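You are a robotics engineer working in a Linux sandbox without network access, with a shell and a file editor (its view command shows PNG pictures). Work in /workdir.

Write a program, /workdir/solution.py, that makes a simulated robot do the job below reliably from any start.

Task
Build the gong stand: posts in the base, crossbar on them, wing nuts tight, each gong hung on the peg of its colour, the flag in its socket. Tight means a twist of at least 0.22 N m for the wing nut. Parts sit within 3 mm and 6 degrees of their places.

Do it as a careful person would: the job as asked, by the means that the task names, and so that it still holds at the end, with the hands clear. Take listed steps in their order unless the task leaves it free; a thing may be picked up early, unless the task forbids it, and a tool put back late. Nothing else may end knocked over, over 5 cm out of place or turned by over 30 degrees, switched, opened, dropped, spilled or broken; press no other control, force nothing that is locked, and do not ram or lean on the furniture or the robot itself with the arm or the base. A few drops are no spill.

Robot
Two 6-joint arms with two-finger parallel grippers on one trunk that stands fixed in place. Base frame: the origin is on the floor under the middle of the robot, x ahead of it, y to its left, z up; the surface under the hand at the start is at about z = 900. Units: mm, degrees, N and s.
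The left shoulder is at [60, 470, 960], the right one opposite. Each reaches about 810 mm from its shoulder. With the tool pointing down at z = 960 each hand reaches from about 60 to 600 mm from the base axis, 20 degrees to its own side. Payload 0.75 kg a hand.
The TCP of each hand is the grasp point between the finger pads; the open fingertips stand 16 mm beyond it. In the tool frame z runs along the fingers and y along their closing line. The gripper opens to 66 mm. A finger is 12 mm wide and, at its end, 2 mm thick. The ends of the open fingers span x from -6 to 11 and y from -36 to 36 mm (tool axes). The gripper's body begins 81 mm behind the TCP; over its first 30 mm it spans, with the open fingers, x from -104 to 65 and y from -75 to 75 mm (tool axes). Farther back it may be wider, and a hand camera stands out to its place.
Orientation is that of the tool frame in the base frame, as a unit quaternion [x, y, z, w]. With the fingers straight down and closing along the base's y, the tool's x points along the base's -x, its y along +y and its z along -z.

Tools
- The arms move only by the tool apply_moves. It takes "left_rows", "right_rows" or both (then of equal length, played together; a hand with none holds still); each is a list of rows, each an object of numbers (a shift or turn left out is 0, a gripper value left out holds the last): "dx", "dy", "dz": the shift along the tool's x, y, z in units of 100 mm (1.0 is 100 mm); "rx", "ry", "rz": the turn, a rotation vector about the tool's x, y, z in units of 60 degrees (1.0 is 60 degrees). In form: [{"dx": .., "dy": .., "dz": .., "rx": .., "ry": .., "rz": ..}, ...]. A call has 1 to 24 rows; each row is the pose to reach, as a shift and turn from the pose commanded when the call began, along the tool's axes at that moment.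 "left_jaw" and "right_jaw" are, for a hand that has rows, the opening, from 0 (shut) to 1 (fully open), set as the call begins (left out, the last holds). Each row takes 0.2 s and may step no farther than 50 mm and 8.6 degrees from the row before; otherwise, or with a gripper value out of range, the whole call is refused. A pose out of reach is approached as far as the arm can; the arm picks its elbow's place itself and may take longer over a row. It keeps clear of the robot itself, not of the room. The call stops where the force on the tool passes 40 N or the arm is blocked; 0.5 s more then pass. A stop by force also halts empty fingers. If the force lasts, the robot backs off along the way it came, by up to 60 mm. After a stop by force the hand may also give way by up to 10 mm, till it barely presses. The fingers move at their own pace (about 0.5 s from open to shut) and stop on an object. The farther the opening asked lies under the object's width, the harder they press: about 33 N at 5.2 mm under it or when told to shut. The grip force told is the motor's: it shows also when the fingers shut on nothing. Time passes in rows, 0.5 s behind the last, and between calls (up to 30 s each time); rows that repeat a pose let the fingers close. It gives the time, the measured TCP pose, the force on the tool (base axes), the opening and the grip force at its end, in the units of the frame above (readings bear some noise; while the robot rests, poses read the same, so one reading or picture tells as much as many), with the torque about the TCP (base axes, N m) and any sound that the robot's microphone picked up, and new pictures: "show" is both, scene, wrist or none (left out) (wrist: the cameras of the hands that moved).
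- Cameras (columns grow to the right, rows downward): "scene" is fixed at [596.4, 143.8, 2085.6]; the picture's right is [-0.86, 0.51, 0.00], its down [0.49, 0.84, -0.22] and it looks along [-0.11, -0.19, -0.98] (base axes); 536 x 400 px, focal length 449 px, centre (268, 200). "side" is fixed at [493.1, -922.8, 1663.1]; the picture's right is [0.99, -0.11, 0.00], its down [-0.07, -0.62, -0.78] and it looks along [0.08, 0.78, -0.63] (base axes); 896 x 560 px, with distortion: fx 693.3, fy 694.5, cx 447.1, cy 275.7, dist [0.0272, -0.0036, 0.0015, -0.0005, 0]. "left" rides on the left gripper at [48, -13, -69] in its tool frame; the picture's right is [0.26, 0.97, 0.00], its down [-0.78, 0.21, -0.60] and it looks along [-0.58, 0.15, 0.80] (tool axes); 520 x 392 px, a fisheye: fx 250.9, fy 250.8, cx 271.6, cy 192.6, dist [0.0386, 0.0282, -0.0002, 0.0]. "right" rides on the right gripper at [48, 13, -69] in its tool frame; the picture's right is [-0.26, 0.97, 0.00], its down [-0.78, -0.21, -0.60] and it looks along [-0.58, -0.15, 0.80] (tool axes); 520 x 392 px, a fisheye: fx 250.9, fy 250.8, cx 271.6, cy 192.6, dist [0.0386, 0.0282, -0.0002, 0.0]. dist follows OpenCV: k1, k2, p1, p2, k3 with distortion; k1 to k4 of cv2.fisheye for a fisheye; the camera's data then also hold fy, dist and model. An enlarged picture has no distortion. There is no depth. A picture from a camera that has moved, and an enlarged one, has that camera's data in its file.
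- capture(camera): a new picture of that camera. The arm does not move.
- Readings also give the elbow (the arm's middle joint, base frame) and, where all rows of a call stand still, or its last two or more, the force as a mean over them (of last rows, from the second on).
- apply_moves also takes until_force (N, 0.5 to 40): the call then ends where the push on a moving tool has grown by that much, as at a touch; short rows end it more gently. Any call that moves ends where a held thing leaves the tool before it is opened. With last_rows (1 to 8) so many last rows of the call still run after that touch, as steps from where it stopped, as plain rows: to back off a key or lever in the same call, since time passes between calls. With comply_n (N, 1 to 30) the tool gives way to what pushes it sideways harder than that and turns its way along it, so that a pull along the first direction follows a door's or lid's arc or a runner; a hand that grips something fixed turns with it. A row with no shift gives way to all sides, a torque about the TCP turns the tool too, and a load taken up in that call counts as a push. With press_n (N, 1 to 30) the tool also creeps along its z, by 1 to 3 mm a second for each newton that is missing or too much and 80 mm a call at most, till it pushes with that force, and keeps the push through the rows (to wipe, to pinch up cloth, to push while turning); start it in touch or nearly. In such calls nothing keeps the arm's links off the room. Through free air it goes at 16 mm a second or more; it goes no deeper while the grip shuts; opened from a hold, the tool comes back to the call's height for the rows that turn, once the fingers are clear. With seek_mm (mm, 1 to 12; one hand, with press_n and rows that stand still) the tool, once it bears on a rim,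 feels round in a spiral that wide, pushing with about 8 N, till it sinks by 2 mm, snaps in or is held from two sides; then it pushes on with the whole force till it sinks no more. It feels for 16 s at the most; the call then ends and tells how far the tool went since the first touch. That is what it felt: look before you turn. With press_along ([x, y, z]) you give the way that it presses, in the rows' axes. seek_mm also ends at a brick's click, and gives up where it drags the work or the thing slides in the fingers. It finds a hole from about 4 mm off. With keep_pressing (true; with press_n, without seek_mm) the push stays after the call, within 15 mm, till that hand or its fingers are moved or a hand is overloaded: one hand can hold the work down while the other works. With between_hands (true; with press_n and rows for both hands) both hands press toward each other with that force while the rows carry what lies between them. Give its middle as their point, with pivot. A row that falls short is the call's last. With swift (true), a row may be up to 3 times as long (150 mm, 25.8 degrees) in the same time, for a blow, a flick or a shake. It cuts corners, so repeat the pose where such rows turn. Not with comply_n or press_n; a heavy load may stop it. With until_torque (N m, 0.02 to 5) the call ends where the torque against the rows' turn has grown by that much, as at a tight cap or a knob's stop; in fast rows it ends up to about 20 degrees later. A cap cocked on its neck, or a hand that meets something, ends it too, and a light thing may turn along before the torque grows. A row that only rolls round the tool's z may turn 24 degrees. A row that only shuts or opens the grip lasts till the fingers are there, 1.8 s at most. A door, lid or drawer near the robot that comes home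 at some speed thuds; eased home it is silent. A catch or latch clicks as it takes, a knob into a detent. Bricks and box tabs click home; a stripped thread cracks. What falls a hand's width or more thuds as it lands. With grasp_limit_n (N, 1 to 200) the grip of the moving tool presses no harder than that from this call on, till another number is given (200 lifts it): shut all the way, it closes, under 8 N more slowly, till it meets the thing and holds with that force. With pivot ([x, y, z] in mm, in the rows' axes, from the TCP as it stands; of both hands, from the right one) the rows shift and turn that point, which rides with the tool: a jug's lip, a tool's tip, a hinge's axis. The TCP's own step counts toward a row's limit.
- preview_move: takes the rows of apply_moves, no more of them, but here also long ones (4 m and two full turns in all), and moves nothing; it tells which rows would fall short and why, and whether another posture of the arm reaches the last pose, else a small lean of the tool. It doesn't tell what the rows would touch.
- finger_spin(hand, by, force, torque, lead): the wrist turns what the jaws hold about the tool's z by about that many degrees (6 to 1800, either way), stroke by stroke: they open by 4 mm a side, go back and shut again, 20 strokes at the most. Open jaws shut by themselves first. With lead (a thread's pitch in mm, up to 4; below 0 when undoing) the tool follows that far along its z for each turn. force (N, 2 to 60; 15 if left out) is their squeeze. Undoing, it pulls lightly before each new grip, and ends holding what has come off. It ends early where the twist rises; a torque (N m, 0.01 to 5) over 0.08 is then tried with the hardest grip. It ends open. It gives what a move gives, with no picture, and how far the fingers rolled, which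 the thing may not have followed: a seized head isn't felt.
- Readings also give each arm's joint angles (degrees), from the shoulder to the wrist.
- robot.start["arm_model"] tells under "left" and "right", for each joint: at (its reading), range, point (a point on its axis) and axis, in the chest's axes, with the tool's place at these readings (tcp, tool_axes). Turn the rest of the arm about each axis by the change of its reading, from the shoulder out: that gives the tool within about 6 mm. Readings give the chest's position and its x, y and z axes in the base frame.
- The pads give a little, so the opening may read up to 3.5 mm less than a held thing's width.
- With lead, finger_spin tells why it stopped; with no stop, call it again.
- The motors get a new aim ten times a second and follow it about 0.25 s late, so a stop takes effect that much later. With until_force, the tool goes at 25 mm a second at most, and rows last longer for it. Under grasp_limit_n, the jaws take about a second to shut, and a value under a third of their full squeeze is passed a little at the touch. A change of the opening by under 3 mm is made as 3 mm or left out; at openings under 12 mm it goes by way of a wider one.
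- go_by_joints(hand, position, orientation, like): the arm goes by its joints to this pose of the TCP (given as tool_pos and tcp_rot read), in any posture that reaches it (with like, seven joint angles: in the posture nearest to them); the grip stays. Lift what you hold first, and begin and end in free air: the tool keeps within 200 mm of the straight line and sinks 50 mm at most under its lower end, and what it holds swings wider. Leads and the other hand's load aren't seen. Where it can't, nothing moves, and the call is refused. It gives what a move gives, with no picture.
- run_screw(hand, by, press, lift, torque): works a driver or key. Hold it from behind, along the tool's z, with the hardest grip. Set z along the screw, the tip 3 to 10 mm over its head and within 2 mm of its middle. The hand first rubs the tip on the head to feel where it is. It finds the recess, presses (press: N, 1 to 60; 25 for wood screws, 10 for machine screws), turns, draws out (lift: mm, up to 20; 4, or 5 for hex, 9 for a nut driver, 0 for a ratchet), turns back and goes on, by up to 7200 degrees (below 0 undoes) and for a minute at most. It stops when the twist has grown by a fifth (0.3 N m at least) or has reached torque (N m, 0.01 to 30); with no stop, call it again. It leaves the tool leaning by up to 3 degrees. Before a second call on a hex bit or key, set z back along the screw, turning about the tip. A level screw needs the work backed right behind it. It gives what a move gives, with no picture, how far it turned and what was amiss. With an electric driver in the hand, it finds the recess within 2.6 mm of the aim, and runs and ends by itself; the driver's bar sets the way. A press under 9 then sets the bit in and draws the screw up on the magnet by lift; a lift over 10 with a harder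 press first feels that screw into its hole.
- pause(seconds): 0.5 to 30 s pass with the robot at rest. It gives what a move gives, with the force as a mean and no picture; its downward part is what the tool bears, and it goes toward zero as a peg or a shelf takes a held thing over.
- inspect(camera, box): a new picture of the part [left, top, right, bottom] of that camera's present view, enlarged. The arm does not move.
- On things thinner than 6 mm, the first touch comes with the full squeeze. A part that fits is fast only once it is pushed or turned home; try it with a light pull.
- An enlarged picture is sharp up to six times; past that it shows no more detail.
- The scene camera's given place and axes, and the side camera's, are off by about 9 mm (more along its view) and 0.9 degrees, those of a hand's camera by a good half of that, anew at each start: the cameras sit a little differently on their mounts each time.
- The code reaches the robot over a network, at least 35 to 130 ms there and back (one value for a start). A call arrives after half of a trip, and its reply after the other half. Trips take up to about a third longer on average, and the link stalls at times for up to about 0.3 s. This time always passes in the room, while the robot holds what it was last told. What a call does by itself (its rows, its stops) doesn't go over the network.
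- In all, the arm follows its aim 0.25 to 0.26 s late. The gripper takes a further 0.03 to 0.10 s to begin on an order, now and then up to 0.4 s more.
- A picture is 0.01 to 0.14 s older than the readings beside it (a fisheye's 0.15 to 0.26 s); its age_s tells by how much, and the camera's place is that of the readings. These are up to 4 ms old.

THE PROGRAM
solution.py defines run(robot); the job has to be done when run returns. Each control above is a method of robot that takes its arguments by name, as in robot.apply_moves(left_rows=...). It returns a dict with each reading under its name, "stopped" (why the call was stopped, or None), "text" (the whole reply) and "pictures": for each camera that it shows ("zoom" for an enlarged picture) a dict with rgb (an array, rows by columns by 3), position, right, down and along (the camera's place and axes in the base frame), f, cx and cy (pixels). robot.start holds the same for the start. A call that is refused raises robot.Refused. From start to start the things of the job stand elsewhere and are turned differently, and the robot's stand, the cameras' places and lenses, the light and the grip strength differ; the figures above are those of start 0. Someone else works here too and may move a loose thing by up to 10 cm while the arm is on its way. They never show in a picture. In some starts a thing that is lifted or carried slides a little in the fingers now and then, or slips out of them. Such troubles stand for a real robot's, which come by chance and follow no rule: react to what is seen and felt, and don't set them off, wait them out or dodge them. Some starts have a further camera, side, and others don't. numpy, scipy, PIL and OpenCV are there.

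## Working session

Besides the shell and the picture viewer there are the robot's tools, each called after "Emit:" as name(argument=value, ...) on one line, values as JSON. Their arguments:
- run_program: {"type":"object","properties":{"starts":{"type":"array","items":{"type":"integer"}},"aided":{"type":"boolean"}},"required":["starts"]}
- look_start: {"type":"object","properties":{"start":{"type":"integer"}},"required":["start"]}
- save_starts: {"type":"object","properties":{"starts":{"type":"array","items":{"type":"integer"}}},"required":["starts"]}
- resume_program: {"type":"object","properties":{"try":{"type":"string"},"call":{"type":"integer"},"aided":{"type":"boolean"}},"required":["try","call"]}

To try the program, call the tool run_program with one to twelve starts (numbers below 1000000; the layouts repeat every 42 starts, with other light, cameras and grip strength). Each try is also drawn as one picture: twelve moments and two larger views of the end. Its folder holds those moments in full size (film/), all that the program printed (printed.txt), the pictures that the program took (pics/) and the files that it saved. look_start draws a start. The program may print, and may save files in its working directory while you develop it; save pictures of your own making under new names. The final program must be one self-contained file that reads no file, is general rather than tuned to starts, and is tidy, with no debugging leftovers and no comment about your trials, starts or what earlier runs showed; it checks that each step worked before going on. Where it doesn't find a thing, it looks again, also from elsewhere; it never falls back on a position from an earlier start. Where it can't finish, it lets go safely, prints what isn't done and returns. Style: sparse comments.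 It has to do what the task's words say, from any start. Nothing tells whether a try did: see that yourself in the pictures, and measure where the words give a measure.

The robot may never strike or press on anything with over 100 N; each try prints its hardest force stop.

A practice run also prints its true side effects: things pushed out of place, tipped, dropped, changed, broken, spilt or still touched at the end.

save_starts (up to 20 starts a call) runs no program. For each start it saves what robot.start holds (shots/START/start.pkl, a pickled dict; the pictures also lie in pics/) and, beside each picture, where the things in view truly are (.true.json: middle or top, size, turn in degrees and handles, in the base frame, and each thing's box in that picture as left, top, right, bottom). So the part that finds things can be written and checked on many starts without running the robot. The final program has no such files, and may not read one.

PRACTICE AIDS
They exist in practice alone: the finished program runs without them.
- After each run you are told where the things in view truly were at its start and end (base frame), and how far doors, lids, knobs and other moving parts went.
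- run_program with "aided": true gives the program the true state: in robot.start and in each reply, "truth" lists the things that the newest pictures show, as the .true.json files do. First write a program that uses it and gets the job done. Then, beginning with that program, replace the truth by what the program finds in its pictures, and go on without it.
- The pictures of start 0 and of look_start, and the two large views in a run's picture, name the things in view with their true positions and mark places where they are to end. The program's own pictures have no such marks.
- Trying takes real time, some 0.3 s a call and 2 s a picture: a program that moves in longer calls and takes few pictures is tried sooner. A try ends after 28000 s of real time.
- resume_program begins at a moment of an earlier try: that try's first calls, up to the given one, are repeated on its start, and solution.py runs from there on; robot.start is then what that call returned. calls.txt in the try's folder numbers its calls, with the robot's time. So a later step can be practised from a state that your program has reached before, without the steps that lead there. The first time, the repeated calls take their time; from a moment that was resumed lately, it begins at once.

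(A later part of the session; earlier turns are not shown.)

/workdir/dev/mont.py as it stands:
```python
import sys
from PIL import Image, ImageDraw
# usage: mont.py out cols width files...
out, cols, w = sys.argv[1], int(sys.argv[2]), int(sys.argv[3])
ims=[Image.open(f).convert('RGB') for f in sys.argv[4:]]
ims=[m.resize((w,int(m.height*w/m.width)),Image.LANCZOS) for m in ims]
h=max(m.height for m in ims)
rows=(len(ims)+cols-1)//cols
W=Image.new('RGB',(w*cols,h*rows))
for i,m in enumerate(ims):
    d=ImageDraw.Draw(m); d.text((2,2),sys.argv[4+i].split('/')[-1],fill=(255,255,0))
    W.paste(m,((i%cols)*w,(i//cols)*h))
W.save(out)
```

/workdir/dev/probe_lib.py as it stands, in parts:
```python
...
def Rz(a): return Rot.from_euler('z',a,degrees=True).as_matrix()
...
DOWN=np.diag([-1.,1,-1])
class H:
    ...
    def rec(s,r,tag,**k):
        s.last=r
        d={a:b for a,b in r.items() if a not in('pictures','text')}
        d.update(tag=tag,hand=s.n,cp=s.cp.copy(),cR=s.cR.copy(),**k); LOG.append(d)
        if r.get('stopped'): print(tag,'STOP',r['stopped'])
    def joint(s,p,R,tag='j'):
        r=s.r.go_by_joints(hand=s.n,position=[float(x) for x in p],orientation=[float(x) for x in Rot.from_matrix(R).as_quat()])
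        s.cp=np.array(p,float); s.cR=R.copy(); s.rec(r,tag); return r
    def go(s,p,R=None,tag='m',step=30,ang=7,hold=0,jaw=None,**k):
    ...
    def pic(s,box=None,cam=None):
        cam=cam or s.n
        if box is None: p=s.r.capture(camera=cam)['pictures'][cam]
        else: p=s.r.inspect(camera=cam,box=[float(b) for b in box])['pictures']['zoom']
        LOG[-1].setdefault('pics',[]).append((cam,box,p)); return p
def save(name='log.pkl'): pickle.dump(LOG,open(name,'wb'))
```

View /workdir/runs/004_start0/film.png

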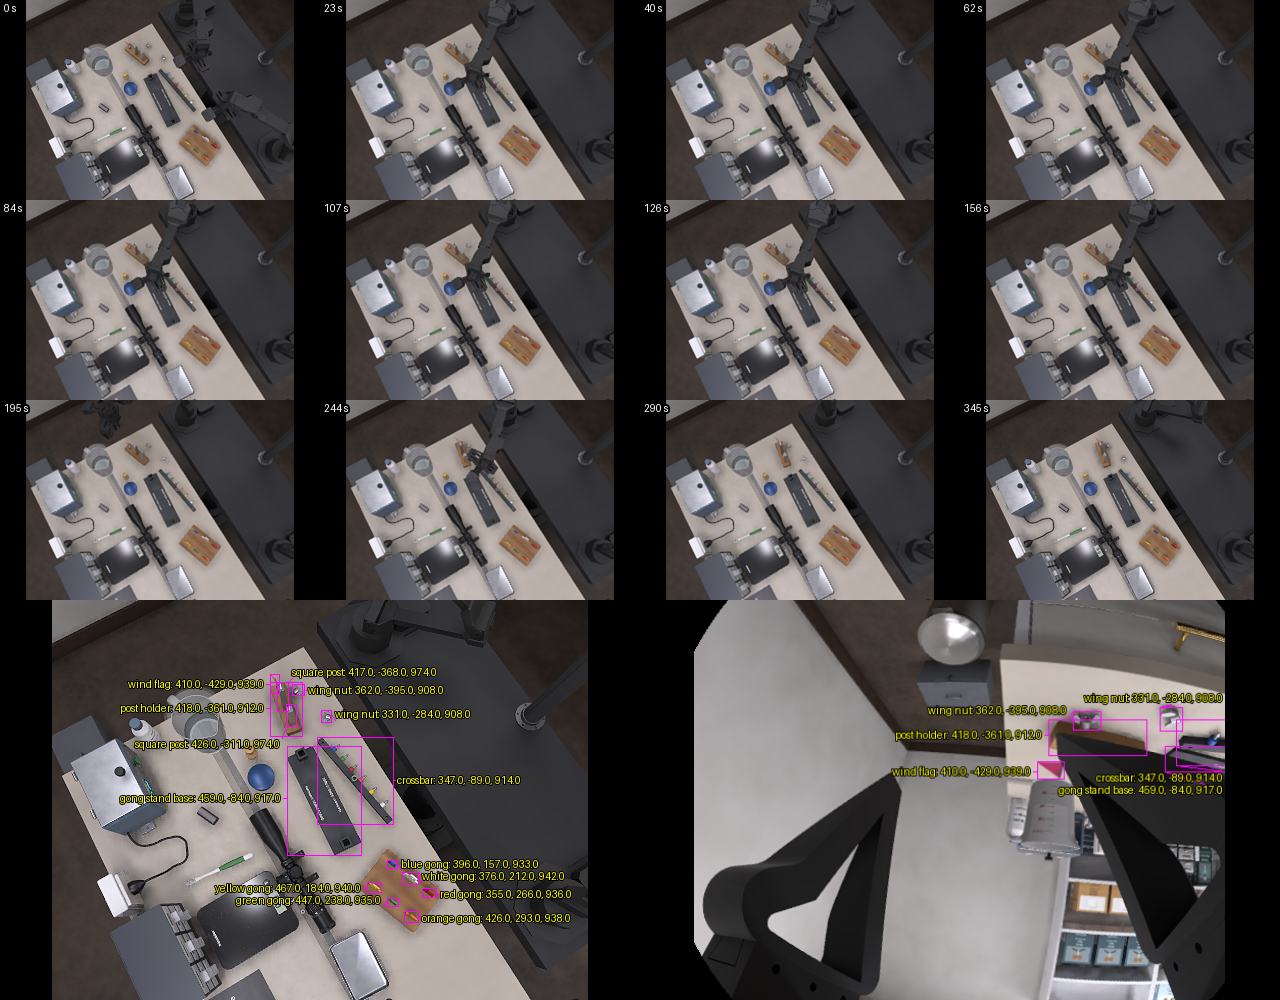

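```bash
cd /workdir; cat > dev/kin.py <<'EOF'
import numpy as np, pickle
from scipy.spatial.transform import Rotation as Rot
class Kin:
    def __init__(s,start,name):
        m=start['arm_model'][name]; k=[0,1,3,4,5,6]
        s.at=np.array(m['at'])[k]; s.ax=np.array(m['axis'])[k]; s.ax/=np.linalg.norm(s.ax,axis=1)[:,None]
        s.pt=np.array(m['point'])[k]+start['chest position']; s.tcp=np.array(m['tcp'])+start['chest position']
        s.R=Rot.from_matrix(np.array(m['tool_axes']).T).as_matrix(); s.rng=np.array(m['range'])[k]
    def fk(s,q,jac=False):
        R=np.eye(3); t=np.zeros(3); A=[];P=[]
        for a,p,d in zip(s.ax,s.pt,np.asarray(q)-s.at):
            A.append(R@a);P.append(R@p+t)
            M=Rot.from_rotvec(a*d,degrees=True).as_matrix()
            t=t+R@(p-M@p); R=R@M
        p=R@s.tcp+t
        if jac:
            A=np.array(A);P=np.array(P)
            return p,R@s.R,np.r_[np.cross(A,p-P).T*np.pi/180,A.T]
        return p,R@s.R
    def ik(s,p,R,q):
        q=np.array(q,float)
        for i in range(30):
            a,b,J=s.fk(q,True)
            e=np.r_[p-a,Rot.from_matrix(R@b.T).as_rotvec(degrees=True)]
            if np.abs(e).max()<1e-4: break
            d=np.linalg.solve(J,e); q+=d/max(1,np.abs(d).max()/20)
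        return q
EOF
cat > dev/a1.py <<'EOF'
import sys; sys.path.insert(0,'dev')
from kin import *
np.set_printoptions(precision=2,suppress=True,linewidth=200)
st=pickle.load(open('shots/0/start.pkl','rb')); K=Kin(st,'right')
L=pickle.load(open('runs/004_start0/log.pkl','rb'))
for i,d in enumerate(L[1:]):
    q=np.array(d['right_joint angles'])[[0,1,3,4,5,6]]
    p=np.array(d['right_tool_pos']); R=Rot.from_quat(d['right_tcp_rot']).as_matrix()
    a,b=K.fk(q); qc=K.ik(d['cp'],d['cR'],q)
    if d['tag'] in('s0','s2','pause','j') and i%2==0 or d['tag']=='bigp' and i<250 or d['tag'] in ('r0','r2') and i%3==0:
        print(d['tag'],d['cp'],'err',p-d['cp'],'fk',a-p,'qe',q-qc,'F',np.array(d['right_wrist_force']))
EOF
python3 dev/a1.py
```

```text
j [ 450. -150. 1050.] err [-0.8 -2.8 -9.2] fk [-0.1  -0.53 -0.43] qe [-0.18  0.16  1.62 -0.13 -0.21  0.15] F [-2.9 -3.1 -1.2]
s0 [ 452. -150. 1050.] err [-0.9 -1.  -9.9] fk [ 0.11 -0.61  0.33] qe [-0.04  0.43  1.14 -0.13 -0.1   0.3 ] F [-2.9 -2.  -0.9]
s0 [ 456. -150. 1050.] err [-2.4  1.  -9.5] fk [ 0.26 -0.45 -0.06] qe [ 0.25  0.52  0.99 -0.13 -0.03  0.28] F [-4.3 -2.  -1.9]
s0 [ 460. -150. 1050.] err [-3.4  1.5 -9.4] fk [-0.29 -0.1  -0.49] qe [ 0.43  0.33  1.39 -0.13 -0.14  0.26] F [-3.4 -3.3 -2.1]
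s0 [ 464. -150. 1050.] err [-2.4  1.4 -9.2] fk [-0.11 -0.41 -0.56] qe [ 0.31  0.55  0.97 -0.13  0.06  0.24] F [-4.3 -2.9 -1.7]
s0 [ 468. -150. 1050.] err [-2.8  1.6 -9.3] fk [-0.13 -0.05  0.7 ] qe [ 0.38  0.35  1.09 -0.13 -0.07  0.21] F [-4.4 -2.6 -1.9]
s0 [ 468. -150. 1050.] err [ -0.5   1.5 -11. ] fk [ 0.02 -0.32 -0.05] qe [ 0.18  0.95  0.49 -0.13  0.03  0.11] F [0.3 1.  1.6]
s0 [ 464. -150. 1050.] err [  2.5   0.7 -20.3] fk [-0.06 -0.37  0.49] qe [-0.09  2.05  0.27 -0.13  0.06 -0.16] F [3.7 2.6 1.5]
s0 [ 460. -150. 1050.] err [  4.1  -1.1 -19.6] fk [-0.01 -0.43  0.1 ] qe [-0.37  2.13  0.09 -0.13  0.16 -0.34] F [3.6 4.2 1.8]
s0 [ 456. -150. 1050.] err [  3.5  -0.4 -19.5] fk [-0.12 -0.31  0.21] qe [-0.25  2.12  0.09 -0.13  0.17 -0.32] F [3.7 3.  1.1]
s0 [ 452. -150. 1050.] err [  3.4  -0.1 -19.2] fk [-0.1  -0.47  0.14] qe [-0.24  2.13  0.04 -0.13  0.2  -0.2 ] F [4.5 3.6 0.9]
s0 [ 448. -150. 1050.] err [  3.3  -0.2 -18.1] fk [-0.05 -0.24 -0.18] qe [-0.22  2.19 -0.18 -0.13  0.37 -0.29] F [3.2 2.7 1.6]
s0 [ 444. -150. 1050.] err [  3.9  -0.3 -18.7] fk [ 0.24 -0.43 -0.28] qe [-0.32  2.29 -0.21 -0.13  0.29 -0.28] F [3.7 3.  1.2]
s0 [ 440. -150. 1050.] err [  4.   -0.1 -18.2] fk [ 0.22 -0.46 -0.15] qe [-0.31  2.25 -0.24 -0.13  0.26 -0.28] F [4.1 3.2 0.9]
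s0 [ 436. -150. 1050.] err [  3.9  -1.2 -18. ] fk [-0.37  0.11 -0.44] qe [-0.31  2.08  0.1  -0.13  0.2  -0.38] F [3.9 3.3 0.8]
s0 [ 432. -150. 1050.] err [  2.9  -1.  -16.7] fk [ 0.22 -0.44 -0.39] qe [-0.31  1.87  0.21 -0.13  0.2  -0.28] F [2.1 3.1 1.4]
s0 [ 432. -150. 1050.] err [  1.4  -1.1 -17.5] fk [-0.4   0.11 -0.07] qe [-0.11  1.57  0.81 -0.13 -0.   -0.18] F [ 0.4  1.1 -0.4]
s0 [ 436. -150. 1050.] err [ -2.2   0.  -12.1] fk [-0.14 -0.43  0.16] qe [ 0.19  0.68  1.2  -0.13 -0.    0.12] F [-1.8 -2.4 -0.5]
s0 [ 440. -150. 1050.] err [-3.3  1.  -8.8] fk [-0.28 -0.2  -0.15] qe [ 0.39  0.35  1.16 -0.13 -0.04  0.32] F [-2.7 -2.3 -0.8]
s0 [ 444. -150. 1050.] err [-3.2  1.  -9.7] fk [-0.18 -0.04  0.58] qe [ 0.38  0.29  1.29 -0.13 -0.21  0.32] F [-2.8 -2.3 -1.2]
s0 [ 448. -150. 1050.] err [-3.4  1.  -8.9] fk [-0.2  -0.27 -0.13] qe [ 0.38  0.39  1.12 -0.13  0.07  0.31] F [-2.5 -1.7 -1. ]
s2 [ 450. -150. 1052.] err [  0.6  -3.1 -10.9] fk [ 0.1  -0.06 -0.04] qe [-0.28  0.49  1.3  -0.13 -0.23 -0.35] F [-2.5 -1.8 -1.5]
s2 [ 450. -150. 1056.] err [ 0.  -3.1 -9.4] fk [ 0.3  -0.39 -0.68] qe [-0.28  0.33  1.43 -0.13 -0.19 -0.25] F [-3.1 -3.1 -1.5]
s2 [ 450. -150. 1060.] err [ 0.5 -2.8 -9.5] fk [ 0.03 -0.49  0.36] qe [-0.28  0.21  1.45 -0.13 -0.29 -0.25] F [-3.3 -3.8 -1.4]
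s2 [ 450. -150. 1064.] err [ 0.4 -2.4 -8.7] fk [-0.06  0.09 -0.53] qe [-0.18  0.45  1.07 -0.13 -0.04 -0.25] F [-3.1 -1.8 -2.3]
s2 [ 450. -150. 1068.] err [ 0.9 -2.  -9.3] fk [-0.35 -0.14  0.28] qe [-0.18  0.52  0.9  -0.13  0.05 -0.25] F [-2.7 -2.7 -2.2]
s2 [ 450. -150. 1068.] err [ 2.  -0.8 -9.9] fk [-0.17 -0.29 -0.19] qe [-0.18  0.92  0.4  -0.13  0.05 -0.25] F [1.7 1.7 0.2]
s2 [ 450. -150. 1064.] err [  2.3  -0.2 -13.6] fk [-0.25 -0.72 -0.08] qe [-0.18  1.35  0.37 -0.13  0.16 -0.25] F [2.1 2.5 1.6]
s2 [ 450. -150. 1060.] err [  2.7  -0.1 -13.7] fk [ 0.04 -0.26 -0.52] qe [-0.18  1.81 -0.35 -0.13  0.51 -0.25] F [3.7 2.  0.8]
s2 [ 450. -150. 1056.] err [  3.1   0.3 -16.9] fk [ 0.02 -0.35 -0.51] qe [-0.18  2.13 -0.27 -0.13  0.41 -0.25] F [3.3 3.3 0.6]
s2 [ 450. -150. 1052.] err [  3.2   0.6 -19.2] fk [ 0.24 -0.39 -0.06] qe [-0.18  2.29 -0.2  -0.13  0.27 -0.25] F [3.1 2.6 1.5]
s2 [ 450. -150. 1048.] err [  2.7   0.2 -18.7] fk [-0.07 -0.65 -0.26] qe [-0.18  2.12  0.05 -0.13  0.3  -0.15] F [3.3 2.7 1.7]
s2 [ 450. -150. 1044.] err [  2.4   0.  -17.8] fk [-0.34  0.22  0.22] qe [-0.08  2.02 -0.04 -0.13  0.3  -0.15] F [4.  2.8 1.6]
s2 [ 450. -150. 1040.] err [  2.   -0.1 -18.2] fk [-0.34 -0.01  0.1 ] qe [-0.08  1.98  0.12 -0.13  0.27 -0.15] F [3.2 2.7 1.4]
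s2 [ 450. -150. 1036.] err [  1.7  -0.1 -18.1] fk [-0.1  -0.06  0.46] qe [-0.08  1.92  0.14 -0.13  0.21 -0.14] F [4.  3.5 1.3]
s2 [ 450. -150. 1032.] err [  1.9   0.  -18.8] fk [-0.05  0.04  0.35] qe [-0.08  2.03  0.11 -0.13  0.13 -0.14] F [2.4 3.9 0.7]
s2 [ 450. -150. 1032.] err [  2.    0.2 -19.1] fk [-0.32 -0.3  -0.37] qe [-0.08  2.03  0.31 -0.13  0.03 -0.14] F [2.7 1.6 0.2]
s2 [ 450. -150. 1036.] err [  0.5  -1.  -21.4] fk [-0.32 -0.32 -0.43] qe [-0.08  1.82  1.14 -0.13 -0.09 -0.14] F [ 0.4 -0.4 -0.4]
s2 [ 450. -150. 1040.] err [  0.4  -1.1 -18.9] fk [-0.13 -0.15 -0.24] qe [-0.08  1.58  1.02 -0.13 -0.03 -0.15] F [-0.2 -0.8 -1.6]
s2 [ 450. -150. 1044.] err [  0.1  -1.1 -17.5] fk [ 0.   -0.28  0.02] qe [-0.08  1.32  1.16 -0.13 -0.1  -0.15] F [-0.8 -0.9 -1.3]
s2 [ 450. -150. 1048.] err [ -0.2  -1.1 -14.5] fk [ 0.1  -0.45  0.19] qe [-0.08  1.02  1.05 -0.13  0.   -0.15] F [-2.7 -1.  -0.3]
r0 [ 450. -150. 1050.] err [  0.4   2.3 -14.8] fk [ 0.18 -0.21 -0.05] qe [ 0.23  1.61  0.13 -0.22  0.07 -0.01] F [2.6 2.2 0.5]
r0 [ 450. -150. 1050.] err [  0.4   2.6 -18.5] fk [-0.44  0.17 -0.19] qe [ 0.29  2.08  0.07 -0.11  0.29  0.03] F [3.9 2.7 1.4]
r0 [ 450. -150. 1050.] err [  0.    3.2 -18. ] fk [-0.27  0.19  0.06] qe [ 0.36  2.1  -0.12 -0.11  0.38  0.13] F [3.5 4.  0.3]
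r0 [ 450. -150. 1050.] err [  1.   -1.2 -17.7] fk [-0.18 -0.08 -0.38] qe [-0.21  1.08  1.67  0.09 -0.71 -0.27] F [ 0.2 -0.5 -0.3]
r0 [ 450. -150. 1050.] err [ 0.4 -2.9 -9.6] fk [-0.   -0.64  0.47] qe [-0.37  0.21  1.43  0.08 -0.33 -0.31] F [-2.4 -2.8 -1.2]
r0 [ 450. -150. 1050.] err [ 0.6 -2.6 -9.7] fk [-0.02 -0.66  0.11] qe [-0.43  0.18  1.57  0.27 -0.5  -0.3 ] F [-3.  -3.2 -2.7]
r0 [ 450. -150. 1050.] err [-0.1 -2.  -9.7] fk [-0.07 -0.26 -0.4 ] qe [-0.29  0.4   1.32  0.27 -0.22 -0.13] F [-3.2 -4.  -1.3]
r0 [ 450. -150. 1050.] err [ 0.6 -2.1 -9. ] fk [-0.1  -0.15 -0.14] qe [-0.33  0.55  0.88  0.27 -0.   -0.1 ] F [-3.1 -2.5 -2.4]
r0 [ 450. -150. 1050.] err [ 0.2 -0.8 -8.9] fk [ 0.18 -0.4  -0.15] qe [-0.09  1.07 -0.06 -0.13  0.63 -0.08] F [0.3 0.1 0.3]
r0 [ 450. -150. 1050.] err [  0.3   3.8 -18.8] fk [-0.02 -0.22  0.26] qe [ 0.26  2.2  -0.18  0.07  0.29  0.  ] F [4.1 3.3 1.2]
r0 [ 450. -150. 1050.] err [  0.8   3.5 -18.8] fk [-0.16 -0.3  -0.48] qe [ 0.32  2.46 -0.48 -0.23  0.59  0.15] F [5.2 3.4 2. ]
r2 [ 450. -150. 1050.] err [-2.5  1.  -9.9] fk [-0.06 -0.72  0.02] qe [ 0.22  0.36  1.32 -0.03 -0.21  0.25] F [-2.3 -2.1 -1.4]
r2 [ 450. -150. 1050.] err [-2.2  1.  -9.7] fk [-0.18 -0.57  0.33] qe [ 0.22  0.36  1.22 -0.03 -0.21  0.25] F [-2.2 -0.8 -1.2]
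r2 [ 450. -150. 1050.] err [-1.6  0.8 -9.2] fk [ 0.   -0.16 -0.56] qe [ 0.22  0.46  1.12 -0.13 -0.31  0.45] F [-0.1 -0.3  0.5]
r2 [ 450. -150. 1050.] err [-1.4  0.8 -9.4] fk [-0.54 -0.   -0.07] qe [ 0.22  0.66  0.72 -0.03  0.09 -0.15] F [-1.7 -0.1  0.5]
r2 [ 450. -150. 1050.] err [-1.2  0.8 -9.5] fk [ 0.31 -0.72  0.03] qe [ 0.12  0.66  0.72 -0.13 -0.01 -0.45] F [-0.4  0.  -0.8]
r2 [ 450. -150. 1050.] err [-1.1  0.5 -9.8] fk [ 0.04 -0.56 -0.54] qe [ 0.12  0.76  0.72 -0.13  0.09 -0.55] F [-0.9  1.   0.6]
r2 [ 450. -150. 1050.] err [-0.9  0.7 -9.8] fk [ 0.11 -0.54 -0.55] qe [ 0.12  0.76  0.72 -0.13 -0.01 -0.05] F [-1.2  0.4  0.4]
r2 [ 450. -150. 1050.] err [ -0.5   0.5 -10. ] fk [ 0.2  -0.38 -0.36] qe [ 0.12  0.77  0.72 -0.23 -0.11 -0.35] F [-1.5 -0.2 -0.5]
r2 [ 450. -150. 1050.] err [ -1.4   0.4 -10.4] fk [-0.06 -0.35 -0.45] qe [ 0.12  0.77  0.82 -0.03  0.09  0.35] F [-1.5 -1.6 -0.6]
r2 [ 450. -150. 1050.] err [ -1.2   0.6 -10.1] fk [-0.07 -0.4  -0.24] qe [ 0.12  0.76  0.72 -0.03  0.09  0.45] F [-1.7 -0.3 -0.4]
r2 [ 450. -150. 1050.] err [-0.2  1.3 -9.7] fk [ 0.14 -0.54 -0.17] qe [ 0.12  0.76  0.62 -0.13 -0.21  0.45] F [2.3 1.3 0.9]
bigp [ 471.09 -287.01 1094.51] err [  1.71   1.71 -13.91] fk [-0.15  0.03 -0.12] qe [ 0.38  1.42  0.43 -0.51 -0.08 -0.08] F [3.6 1.1 0.8]
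bigp [ 461.99  -43.37 1149.8 ] err [  1.41  -6.03 -10.3 ] fk [-0.19 -0.4   0.24] qe [-0.42 -3.    7.23 -0.41 -2.84  1.49] F [-0.9 -1.1 -0.7]
bigp [ 537.22 -412.2  1170.26] err [-12.42  -6.8  -11.56] fk [-0.11 -0.01 -0.25] qe [-0.62 -4.63 10.   -0.48 -3.31  0.42] F [-4.2 -0.3 -2.6]
bigp [ 369.91 -205.98 1093.12] err [-4.61 -2.92 -9.52] fk [-0.21  0.01  0.05] qe [-0.14  0.03  1.67  0.5   0.25  1.34] F [1.8 1.4 1. ]
bigp [ 464.62 -226.65 1199.69] err [-37.92   3.35 -45.19] fk [-0.12 -0.15  0.01] qe [ 1.57  0.73  0.    4.57 -3.55 40.91] F [-3.5 -1.6 -2.8]
bigp [ 486.53 -223.87 1104.86] err [-39.53 -12.93 -50.86] fk [0.12 0.14 0.51] qe [ 5.05 -6.16 18.38 -9.04 -6.13 41.42] F [2.1 1.9 1.2]
bigp [ 425.75   41.43 1192.74] err [  58.65 -189.33 -101.54] fk [-0.03  0.01 -0.23] qe [-15.56   2.52   0.    -2.53  -2.52 -10.42] F [-0.2 -0.8  1.1]
bigp [ 458.29 -250.91 1133.08] err [  16.11 -189.59  -98.78] fk [-0.05 -0.27 -0.1 ] qe [-24.3  -13.48  39.3    0.69 -25.67 -11.16] F [2.5 0.3 0.4]
bigp [ 305.2    11.3  1176.58] err [  52.3  -174.8  -101.88] fk [-0.12 -0.11 -0.2 ] qe [-14.95 -38.64  80.     3.77 -37.09  12.57] F [-0.6 -2.7 -0.8]
bigp [ 380.84 -350.35 1139.54] err [  -1.14 -178.15  -93.44] fk [ 0.02 -0.3  -0.22] qe [-39.18  -1.64  18.66  15.76 -12.67 -36.04] F [-1.1  0.  -0.8]
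bigp [ 401.37 -324.79 1099.98] err [   1.83 -184.51  -92.18] fk [-0.2  -0.31  0.18] qe [-27.73  -5.31  24.62  -2.66 -19.68 -17.1 ] F [-1.9 -0.1  0.5]
bigp [ 339.85   69.32 1130.16] err [  61.15 -181.82 -104.36] fk [ 0.17 -0.23  0.07] qe [-17.49 -15.98  40.     2.13 -17.99 -13.84] F [-2.5 -1.8 -0.3]
bigp [ 412.11   75.93 1144.99] err [  35.99 -186.93 -107.29] fk [-0.14 -0.21 -0.01] qe [-13.68   2.9    0.     4.55  -3.27   7.43] F [-0.9 -0.2  0.3]
bigp [ 564.68 -186.18 1173.35] err [ -65.28 -224.92 -106.75] fk [ 0.12 -0.06 -0.28] qe [-20.6  -17.99  40.    -0.87 -19.75  -1.96] F [1.2 0.2 0.1]
bigp [ 404.4   -40.72 1168.23] err [  -6.9  -177.58 -105.03] fk [ 0.05 -0.03 -0.14] qe [-12.67 -17.4   40.    -2.73 -18.15   9.33] F [-2.3 -1.2 -2.2]
bigp [ 558.23   83.   1091.62] err [ -79.83 -275.8   -67.52] fk [0.01 0.   0.15] qe [ -7.18  -3.03   0.   -11.93  -0.2    1.18] F [1.8 0.7 0.6]
```

```bash
cd /workdir
cat > dev/p3.py <<'EOF'
def run(robot):
    L=H(robot,'left'); R=H(robot,'right')
    L.joint([300,600,1150],DOWN)
    R.joint([400,-214,1080],DOWN); R.pic()
    R.go([440,-214,1000]); R.pic(); R.pic([180,100,360,280]); R.pic([380,150,700,450],'side')
    R.go([450,-214,965],Rz(90)@DOWN); R.pic();
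    R.go([450,-214,940],until_force=10); R.pic();R.pic([250,150,550,450],'side')
    r=R.go(R.cp,jaw=0,hold=4); print(r['text']); R.pic()
    r=R.go(R.cp+[0,0,20],step=5); print(r['text']); R.pic();R.pic([250,150,550,450],'side')
    r=R.go(R.cp+[0,0,-20],step=5)
    r=R.go(R.cp+[-80,50,0],step=6); print(r['text']); R.pic();R.pic([250,150,550,450],'side')
    r=R.go(R.cp,jaw=1,hold=4)
    r=R.go(R.cp+[0,0,150])
    save()
EOF
cat dev/probe_lib.py dev/p3.py > solution.py
```

```text
(no output)
```

Emit:
run_program(starts=[0], aided=true)

```text
start 0: the program ran to its end; ended at 23 s after 23 calls; force stops 0; side effects: none; picture: runs/005_start0/film.png
truly, at the start (base frame, mm): gong stand base middle [459.0, -84.0, 917.0], turned -94.0 degrees; square post middle [431.0, -331.0, 974.0], turned -71.0 degrees; square post middle [447.0, -378.0, 974.0], turned -71.0 degrees; white gong middle [376.0, 212.0, 942.0], turned -69.0 degrees; yellow gong middle [467.0, 184.0, 940.0], turned -69.0 degrees; orange gong middle [426.0, 293.0, 938.0], turned -69.0 degrees; red gong middle [355.0, 266.0, 936.0], turned -69.0 degrees; green gong middle [447.0, 238.0, 935.0], turned -69.0 degrees; blue gong middle [396.0, 157.0, 933.0], turned -69.0 degrees; crossbar middle [347.0, -89.0, 914.0], turned -81.0 degrees; wind flag middle [469.0, -441.0, 942.0], turned -71.0 degrees; wing nut middle [362.0, -395.0, 908.0], turned -79.0 degrees; wing nut middle [331.0, -284.0, 908.0], turned 41.0 degrees; slotted gong holder middle [411.0, 225.0, 908.0], turned -69.0 degrees; post holder middle [447.0, -378.0, 912.0], turned -71.0 degrees; wax tin lid middle [575.0, -220.0, 919.0], turned -90.0 degrees
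truly, at the end (base frame, mm): gong stand base middle [402.0, -50.0, 917.0], turned -98.0 degrees; square post middle [431.0, -331.0, 974.0], turned -71.0 degrees; square post middle [447.0, -378.0, 974.0], turned -71.0 degrees; white gong middle [376.0, 212.0, 942.0], turned -69.0 degrees; yellow gong middle [467.0, 184.0, 940.0], turned -69.0 degrees; orange gong middle [426.0, 293.0, 938.0], turned -69.0 degrees; red gong middle [355.0, 266.0, 936.0], turned -69.0 degrees; green gong middle [447.0, 238.0, 935.0], turned -69.0 degrees; blue gong middle [396.0, 157.0, 933.0], turned -69.0 degrees; crossbar middle [317.0, -83.0, 914.0], turned -95.0 degrees; wind flag middle [469.0, -441.0, 942.0], turned -71.0 degrees; wing nut middle [362.0, -395.0, 908.0], turned -79.0 degrees; wing nut middle [331.0, -284.0, 908.0], turned 41.0 degrees; wax tin lid middle [575.0, -220.0, 919.0], turned -90.0 degrees; paste wax tin middle [575.0, -220.0, 910.0], turned -90.0 degrees; felt wax dauber middle [565.0, -295.0, 927.0], turned -90.0 degrees
truly, parts that move: top store unit drawer slides from 0 (shut) to 475 (open) mm: 0 at the start, 0 to 0 on the way, 0 at the end
t: 12.4
left_tool_pos: [302.2, 600.7, 1144.5]
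left_tcp_rot: [0.0, 1.0, -0.004, -0.01]
left_wrist_force: [1.9, 0.3, 0.0]
left_mean force: [1.34, 0.42, 0.71]
left_wrist_torque: [0.01, 0.01, 0.01]
left_width: 66.0
left_finger_force: 0.2
left_joint angles: [-28.2, -13.1, 0.0, 87.9, -0.1, 106.4, -28.3]
left_elbow: [50.9, 465.1, 1266.1]
right_tool_pos: [448.7, -214.1, 935.9]
right_tcp_rot: [-0.707, 0.707, 0.001, -0.004]
right_wrist_force: [-0.1, -0.4, 3.1]
right_mean force: [0.33, 0.13, 1.99]
right_wrist_torque: [-0.04, -0.02, -0.17]
right_width: 28.0
right_finger_force: 32.9
right_joint angles: [33.4, 24.0, 0.0, 80.3, -0.1, 76.2, -56.6]
right_elbow: [206.9, -373.0, 1210.2]
right joints allow a turn about the tool's z of: [230.0, -110.0]
chest position: [-0.0, -0.2, 959.9]
chest axes: [[1.0, 0.0, 0.0], [0.0, 1.0, 0.0], [0.0, 0.0, 1.0]]
t: 13.9
left_tool_pos: [302.1, 600.6, 1144.5]
left_tcp_rot: [0.0, 1.0, -0.004, -0.01]
left_wrist_force: [1.0, 0.6, 1.3]
left_wrist_torque: [0.01, -0.03, 0.01]
left_width: 66.0
left_finger_force: 0.0
left_joint angles: [-28.3, -13.1, 0.0, 88.0, -0.1, 106.4, -28.3]
left_elbow: [50.9, 465.1, 1266.1]
right_tool_pos: [444.5, -216.7, 940.8]
right_tcp_rot: [-0.706, 0.708, 0.005, -0.021]
right_wrist_force: [-1.1, -1.0, -8.6]
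right_wrist_torque: [-0.12, -0.4, -0.3]
right_width: 28.0
right_finger_force: 32.9
right_joint angles: [33.3, 24.2, 0.0, 79.1, 0.0, 79.2, -56.5]
right_elbow: [207.9, -373.1, 1209.1]
right joints allow a turn about the tool's z of: [230.0, -110.0]
chest position: [0.1, -0.2, 959.9]
chest axes: [[1.0, 0.0, -0.0002], [0.0, 1.0, 0.0], [0.0002, 0.0, 1.0]]
t: 19.3
left_tool_pos: [301.5, 600.5, 1144.4]
left_tcp_rot: [0.0, 1.0, -0.004, -0.01]
left_wrist_force: [0.3, 0.1, 0.8]
left_wrist_torque: [0.01, -0.04, 0.05]
left_width: 66.0
left_finger_force: 0.1
left_joint angles: [-28.3, -13.2, 0.0, 88.0, -0.1, 106.4, -28.3]
left_elbow: [50.9, 465.1, 1266.1]
right_tool_pos: [384.5, -180.1, 930.4]
right_tcp_rot: [-0.69, 0.724, -0.005, -0.011]
right_wrist_force: [5.8, -2.5, 2.4]
right_wrist_torque: [-0.03, 0.13, -0.43]
right_width: 28.3
right_finger_force: 33.0
right_joint angles: [42.1, 19.2, 0.0, 89.1, -0.7, 73.1, -45.1]
right_elbow: [175.0, -366.1, 1224.1]
right joints allow a turn about the tool's z of: [220.0, -130.0]
chest position: [0.1, -0.3, 959.9]
chest axes: [[1.0, 0.0, -0.0001], [0.0, 1.0, 0.0001], [0.0001, -0.0001, 1.0]]
```

```bash
cd /workdir; ls runs/005_start0/pics/*.png; python3 dev/mont.py pics/a.png 4 520 $(ls runs/005_start0/pics/*.png | grep -v 000_)
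```

```text
runs/005_start0/pics/000_left.png
runs/005_start0/pics/000_right.png
runs/005_start0/pics/000_scene.png
runs/005_start0/pics/000_side.png
runs/005_start0/pics/003_right.png
runs/005_start0/pics/006_right.png
runs/005_start0/pics/007_zoom.png
runs/005_start0/pics/008_zoom.png
runs/005_start0/pics/010_right.png
runs/005_start0/pics/013_right.png
runs/005_start0/pics/014_zoom.png
runs/005_start0/pics/016_right.png
runs/005_start0/pics/018_right.png
runs/005_start0/pics/019_zoom.png
runs/005_start0/pics/023_right.png
runs/005_start0/pics/024_zoom.png
```

View /workdir/pics/a.png

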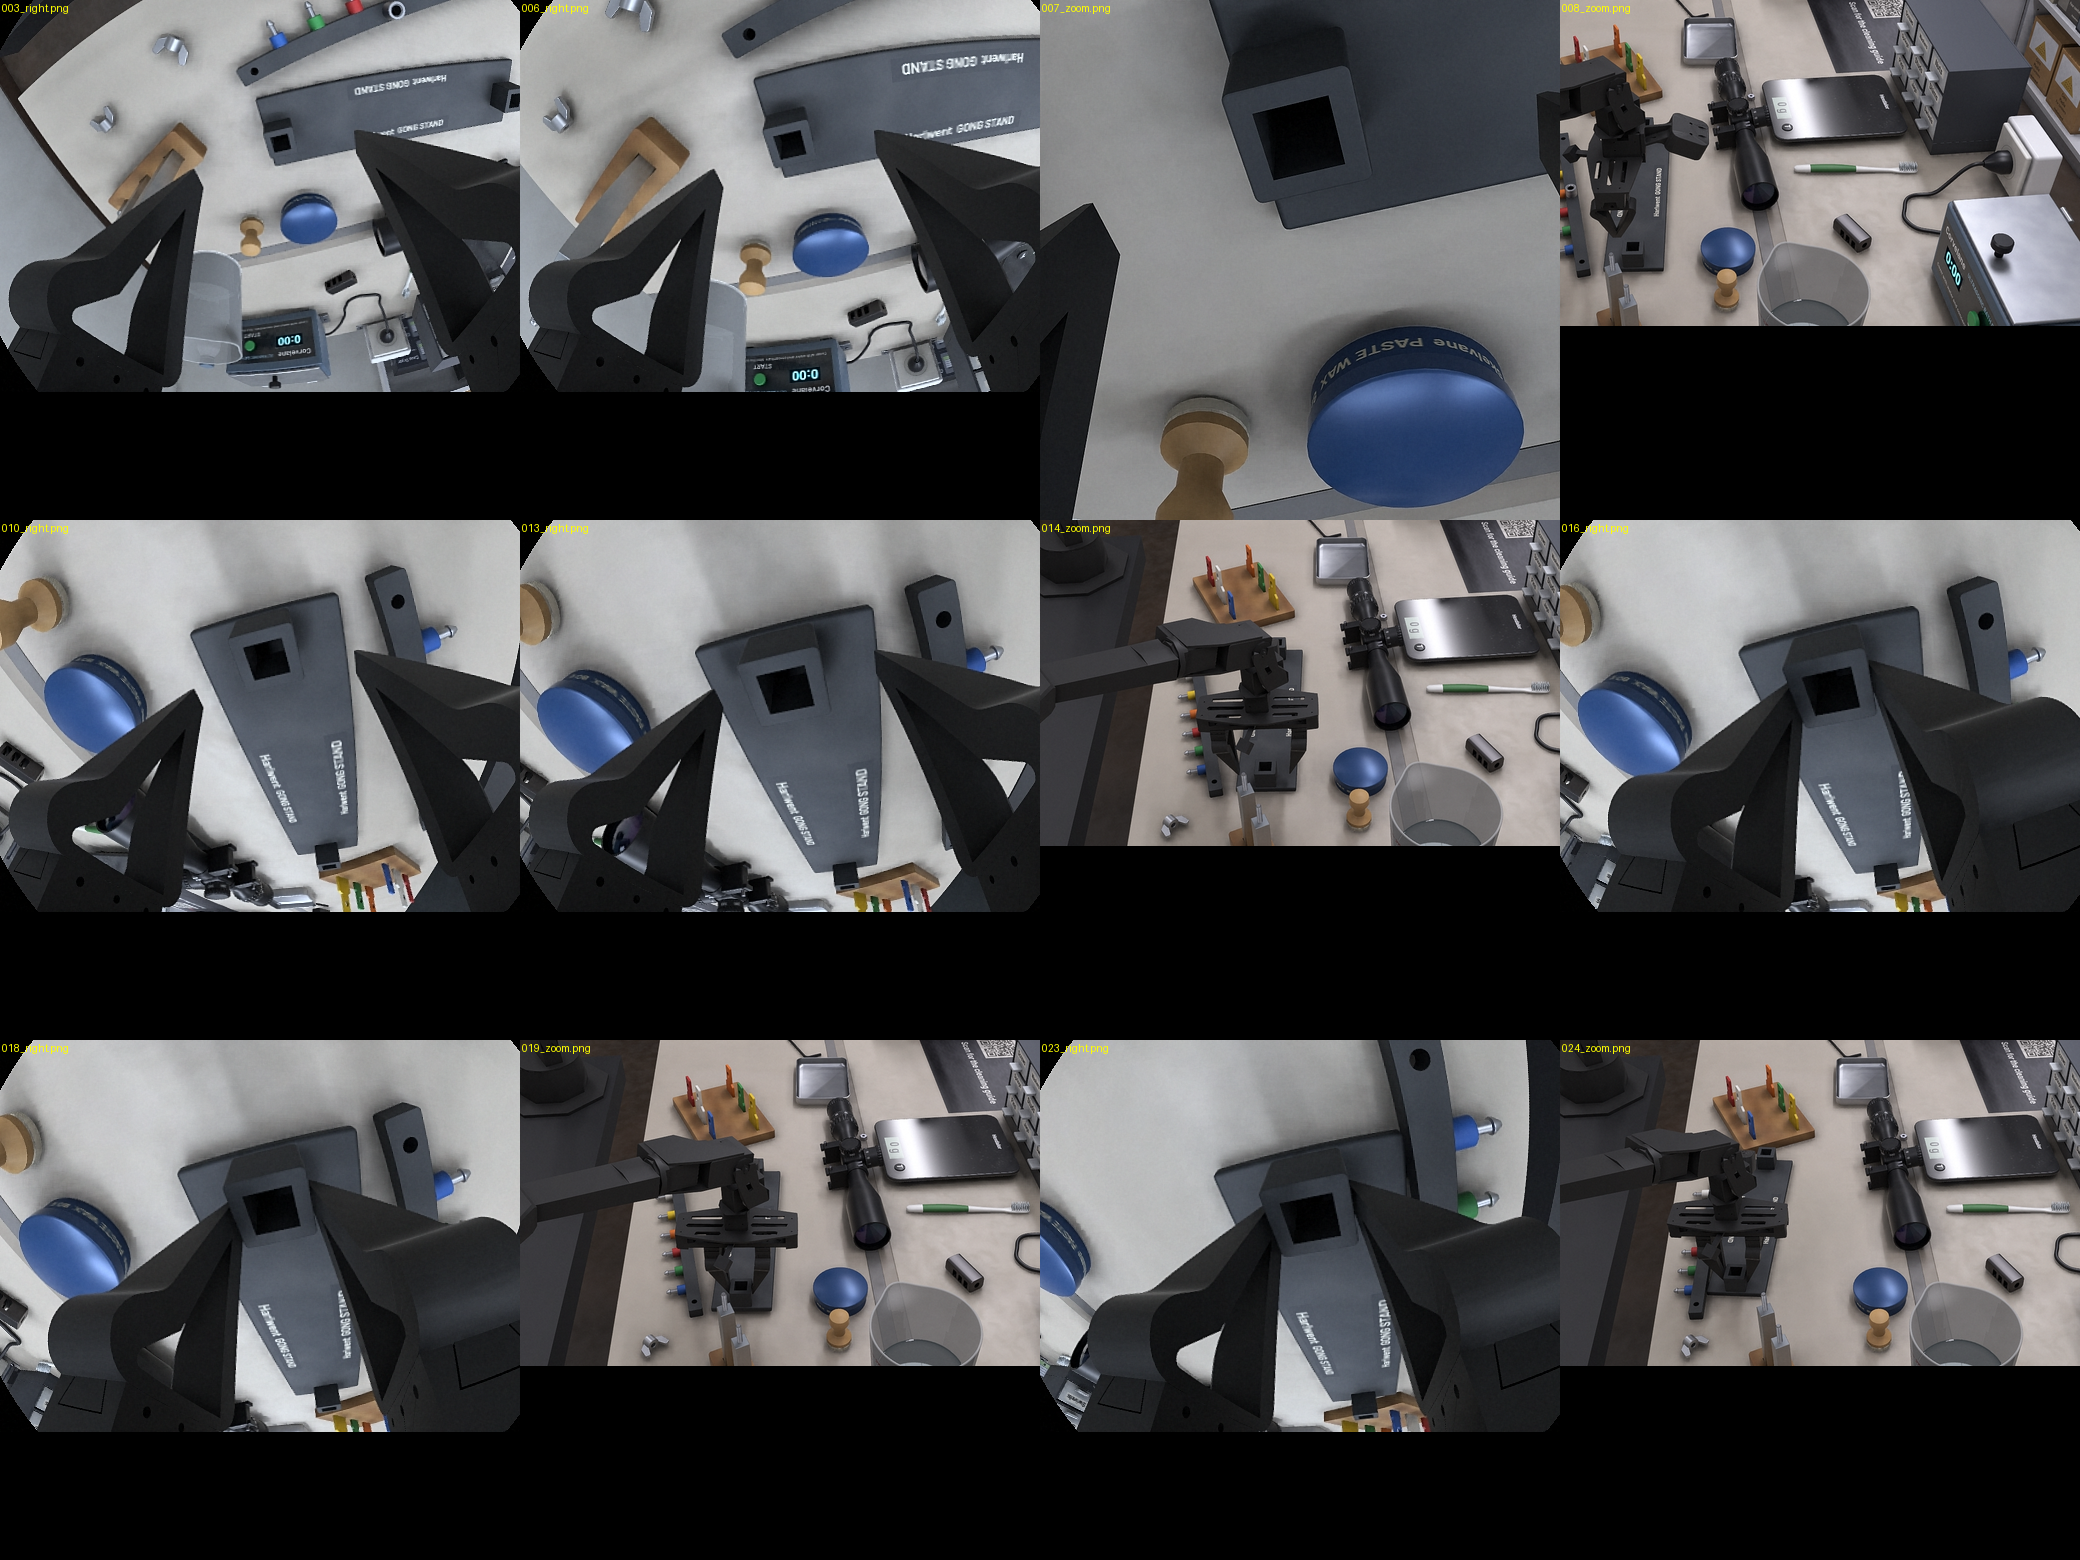

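```bash
cd /workdir
cat > dev/u.py <<'EOF'
import numpy as np, pickle, json, glob, cv2
from scipy.spatial.transform import Rotation as Rot
np.set_printoptions(precision=2,suppress=True,linewidth=200)
def start(s): return pickle.load(open(f'/workdir/shots/{s}/start.pkl','rb'))
def truth(s):
    T={}
    for f in sorted(glob.glob(f'/workdir/shots/{s}/pics/*.true.json')):
        for t in json.load(open(f))['things']: T[(t['name'],tuple(t['centre']))]=t
    return list(T.values())
def loadpic(f):
    p=json.load(open(f.replace('.png','.json')))
    for k in('position','right','down','along'): p[k]=np.array(p[k])
    p['rgb']=cv2.imread(f)[:,:,::-1].copy(); return p
def show(name,im): cv2.imwrite('/workdir/pics/'+name,np.ascontiguousarray(im[:,:,::-1]) if im.ndim==3 else im)
def grid(ims,cols):
    h=max(m.shape[0] for m in ims); w=max(m.shape[1] for m in ims)
    W=np.zeros((h*((len(ims)+cols-1)//cols),w*cols,3),np.uint8)
    for i,m in enumerate(ims): W[i//cols*h:i//cols*h+m.shape[0],i%cols*w:i%cols*w+m.shape[1]]=m
    return W
EOF
cat > dev/a2.py <<'EOF'
from u import *
ims=[]
for s in range(30):
    p=start(s)['pictures']['scene']
    X,Y=np.meshgrid(np.arange(800,180,-2.5),np.arange(560,-600,-2.5),indexing='ij')
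    P=np.stack([X,Y,X*0+905],-1)-p['position']
    z=P@p['along']; u=P@p['right']/z*p['f']+p['cx']; v=P@p['down']/z*p['f']+p['cy']
    m=cv2.remap(p['rgb'],u.astype('f4')-.5,v.astype('f4')-.5,cv2.INTER_LINEAR)
    for sy in(470,-470):
        cv2.circle(m,(int((560-sy)/2.5),int((800-60)/2.5)),int(520/2.5),(255,0,0),1)
    cv2.putText(m,str(s),(5,20),0,.7,(255,255,0),2)
    ims.append(m)
show('a.png',grid(ims[:28],4))
EOF
python3 dev/a2.py
```

```text
(no output)
```

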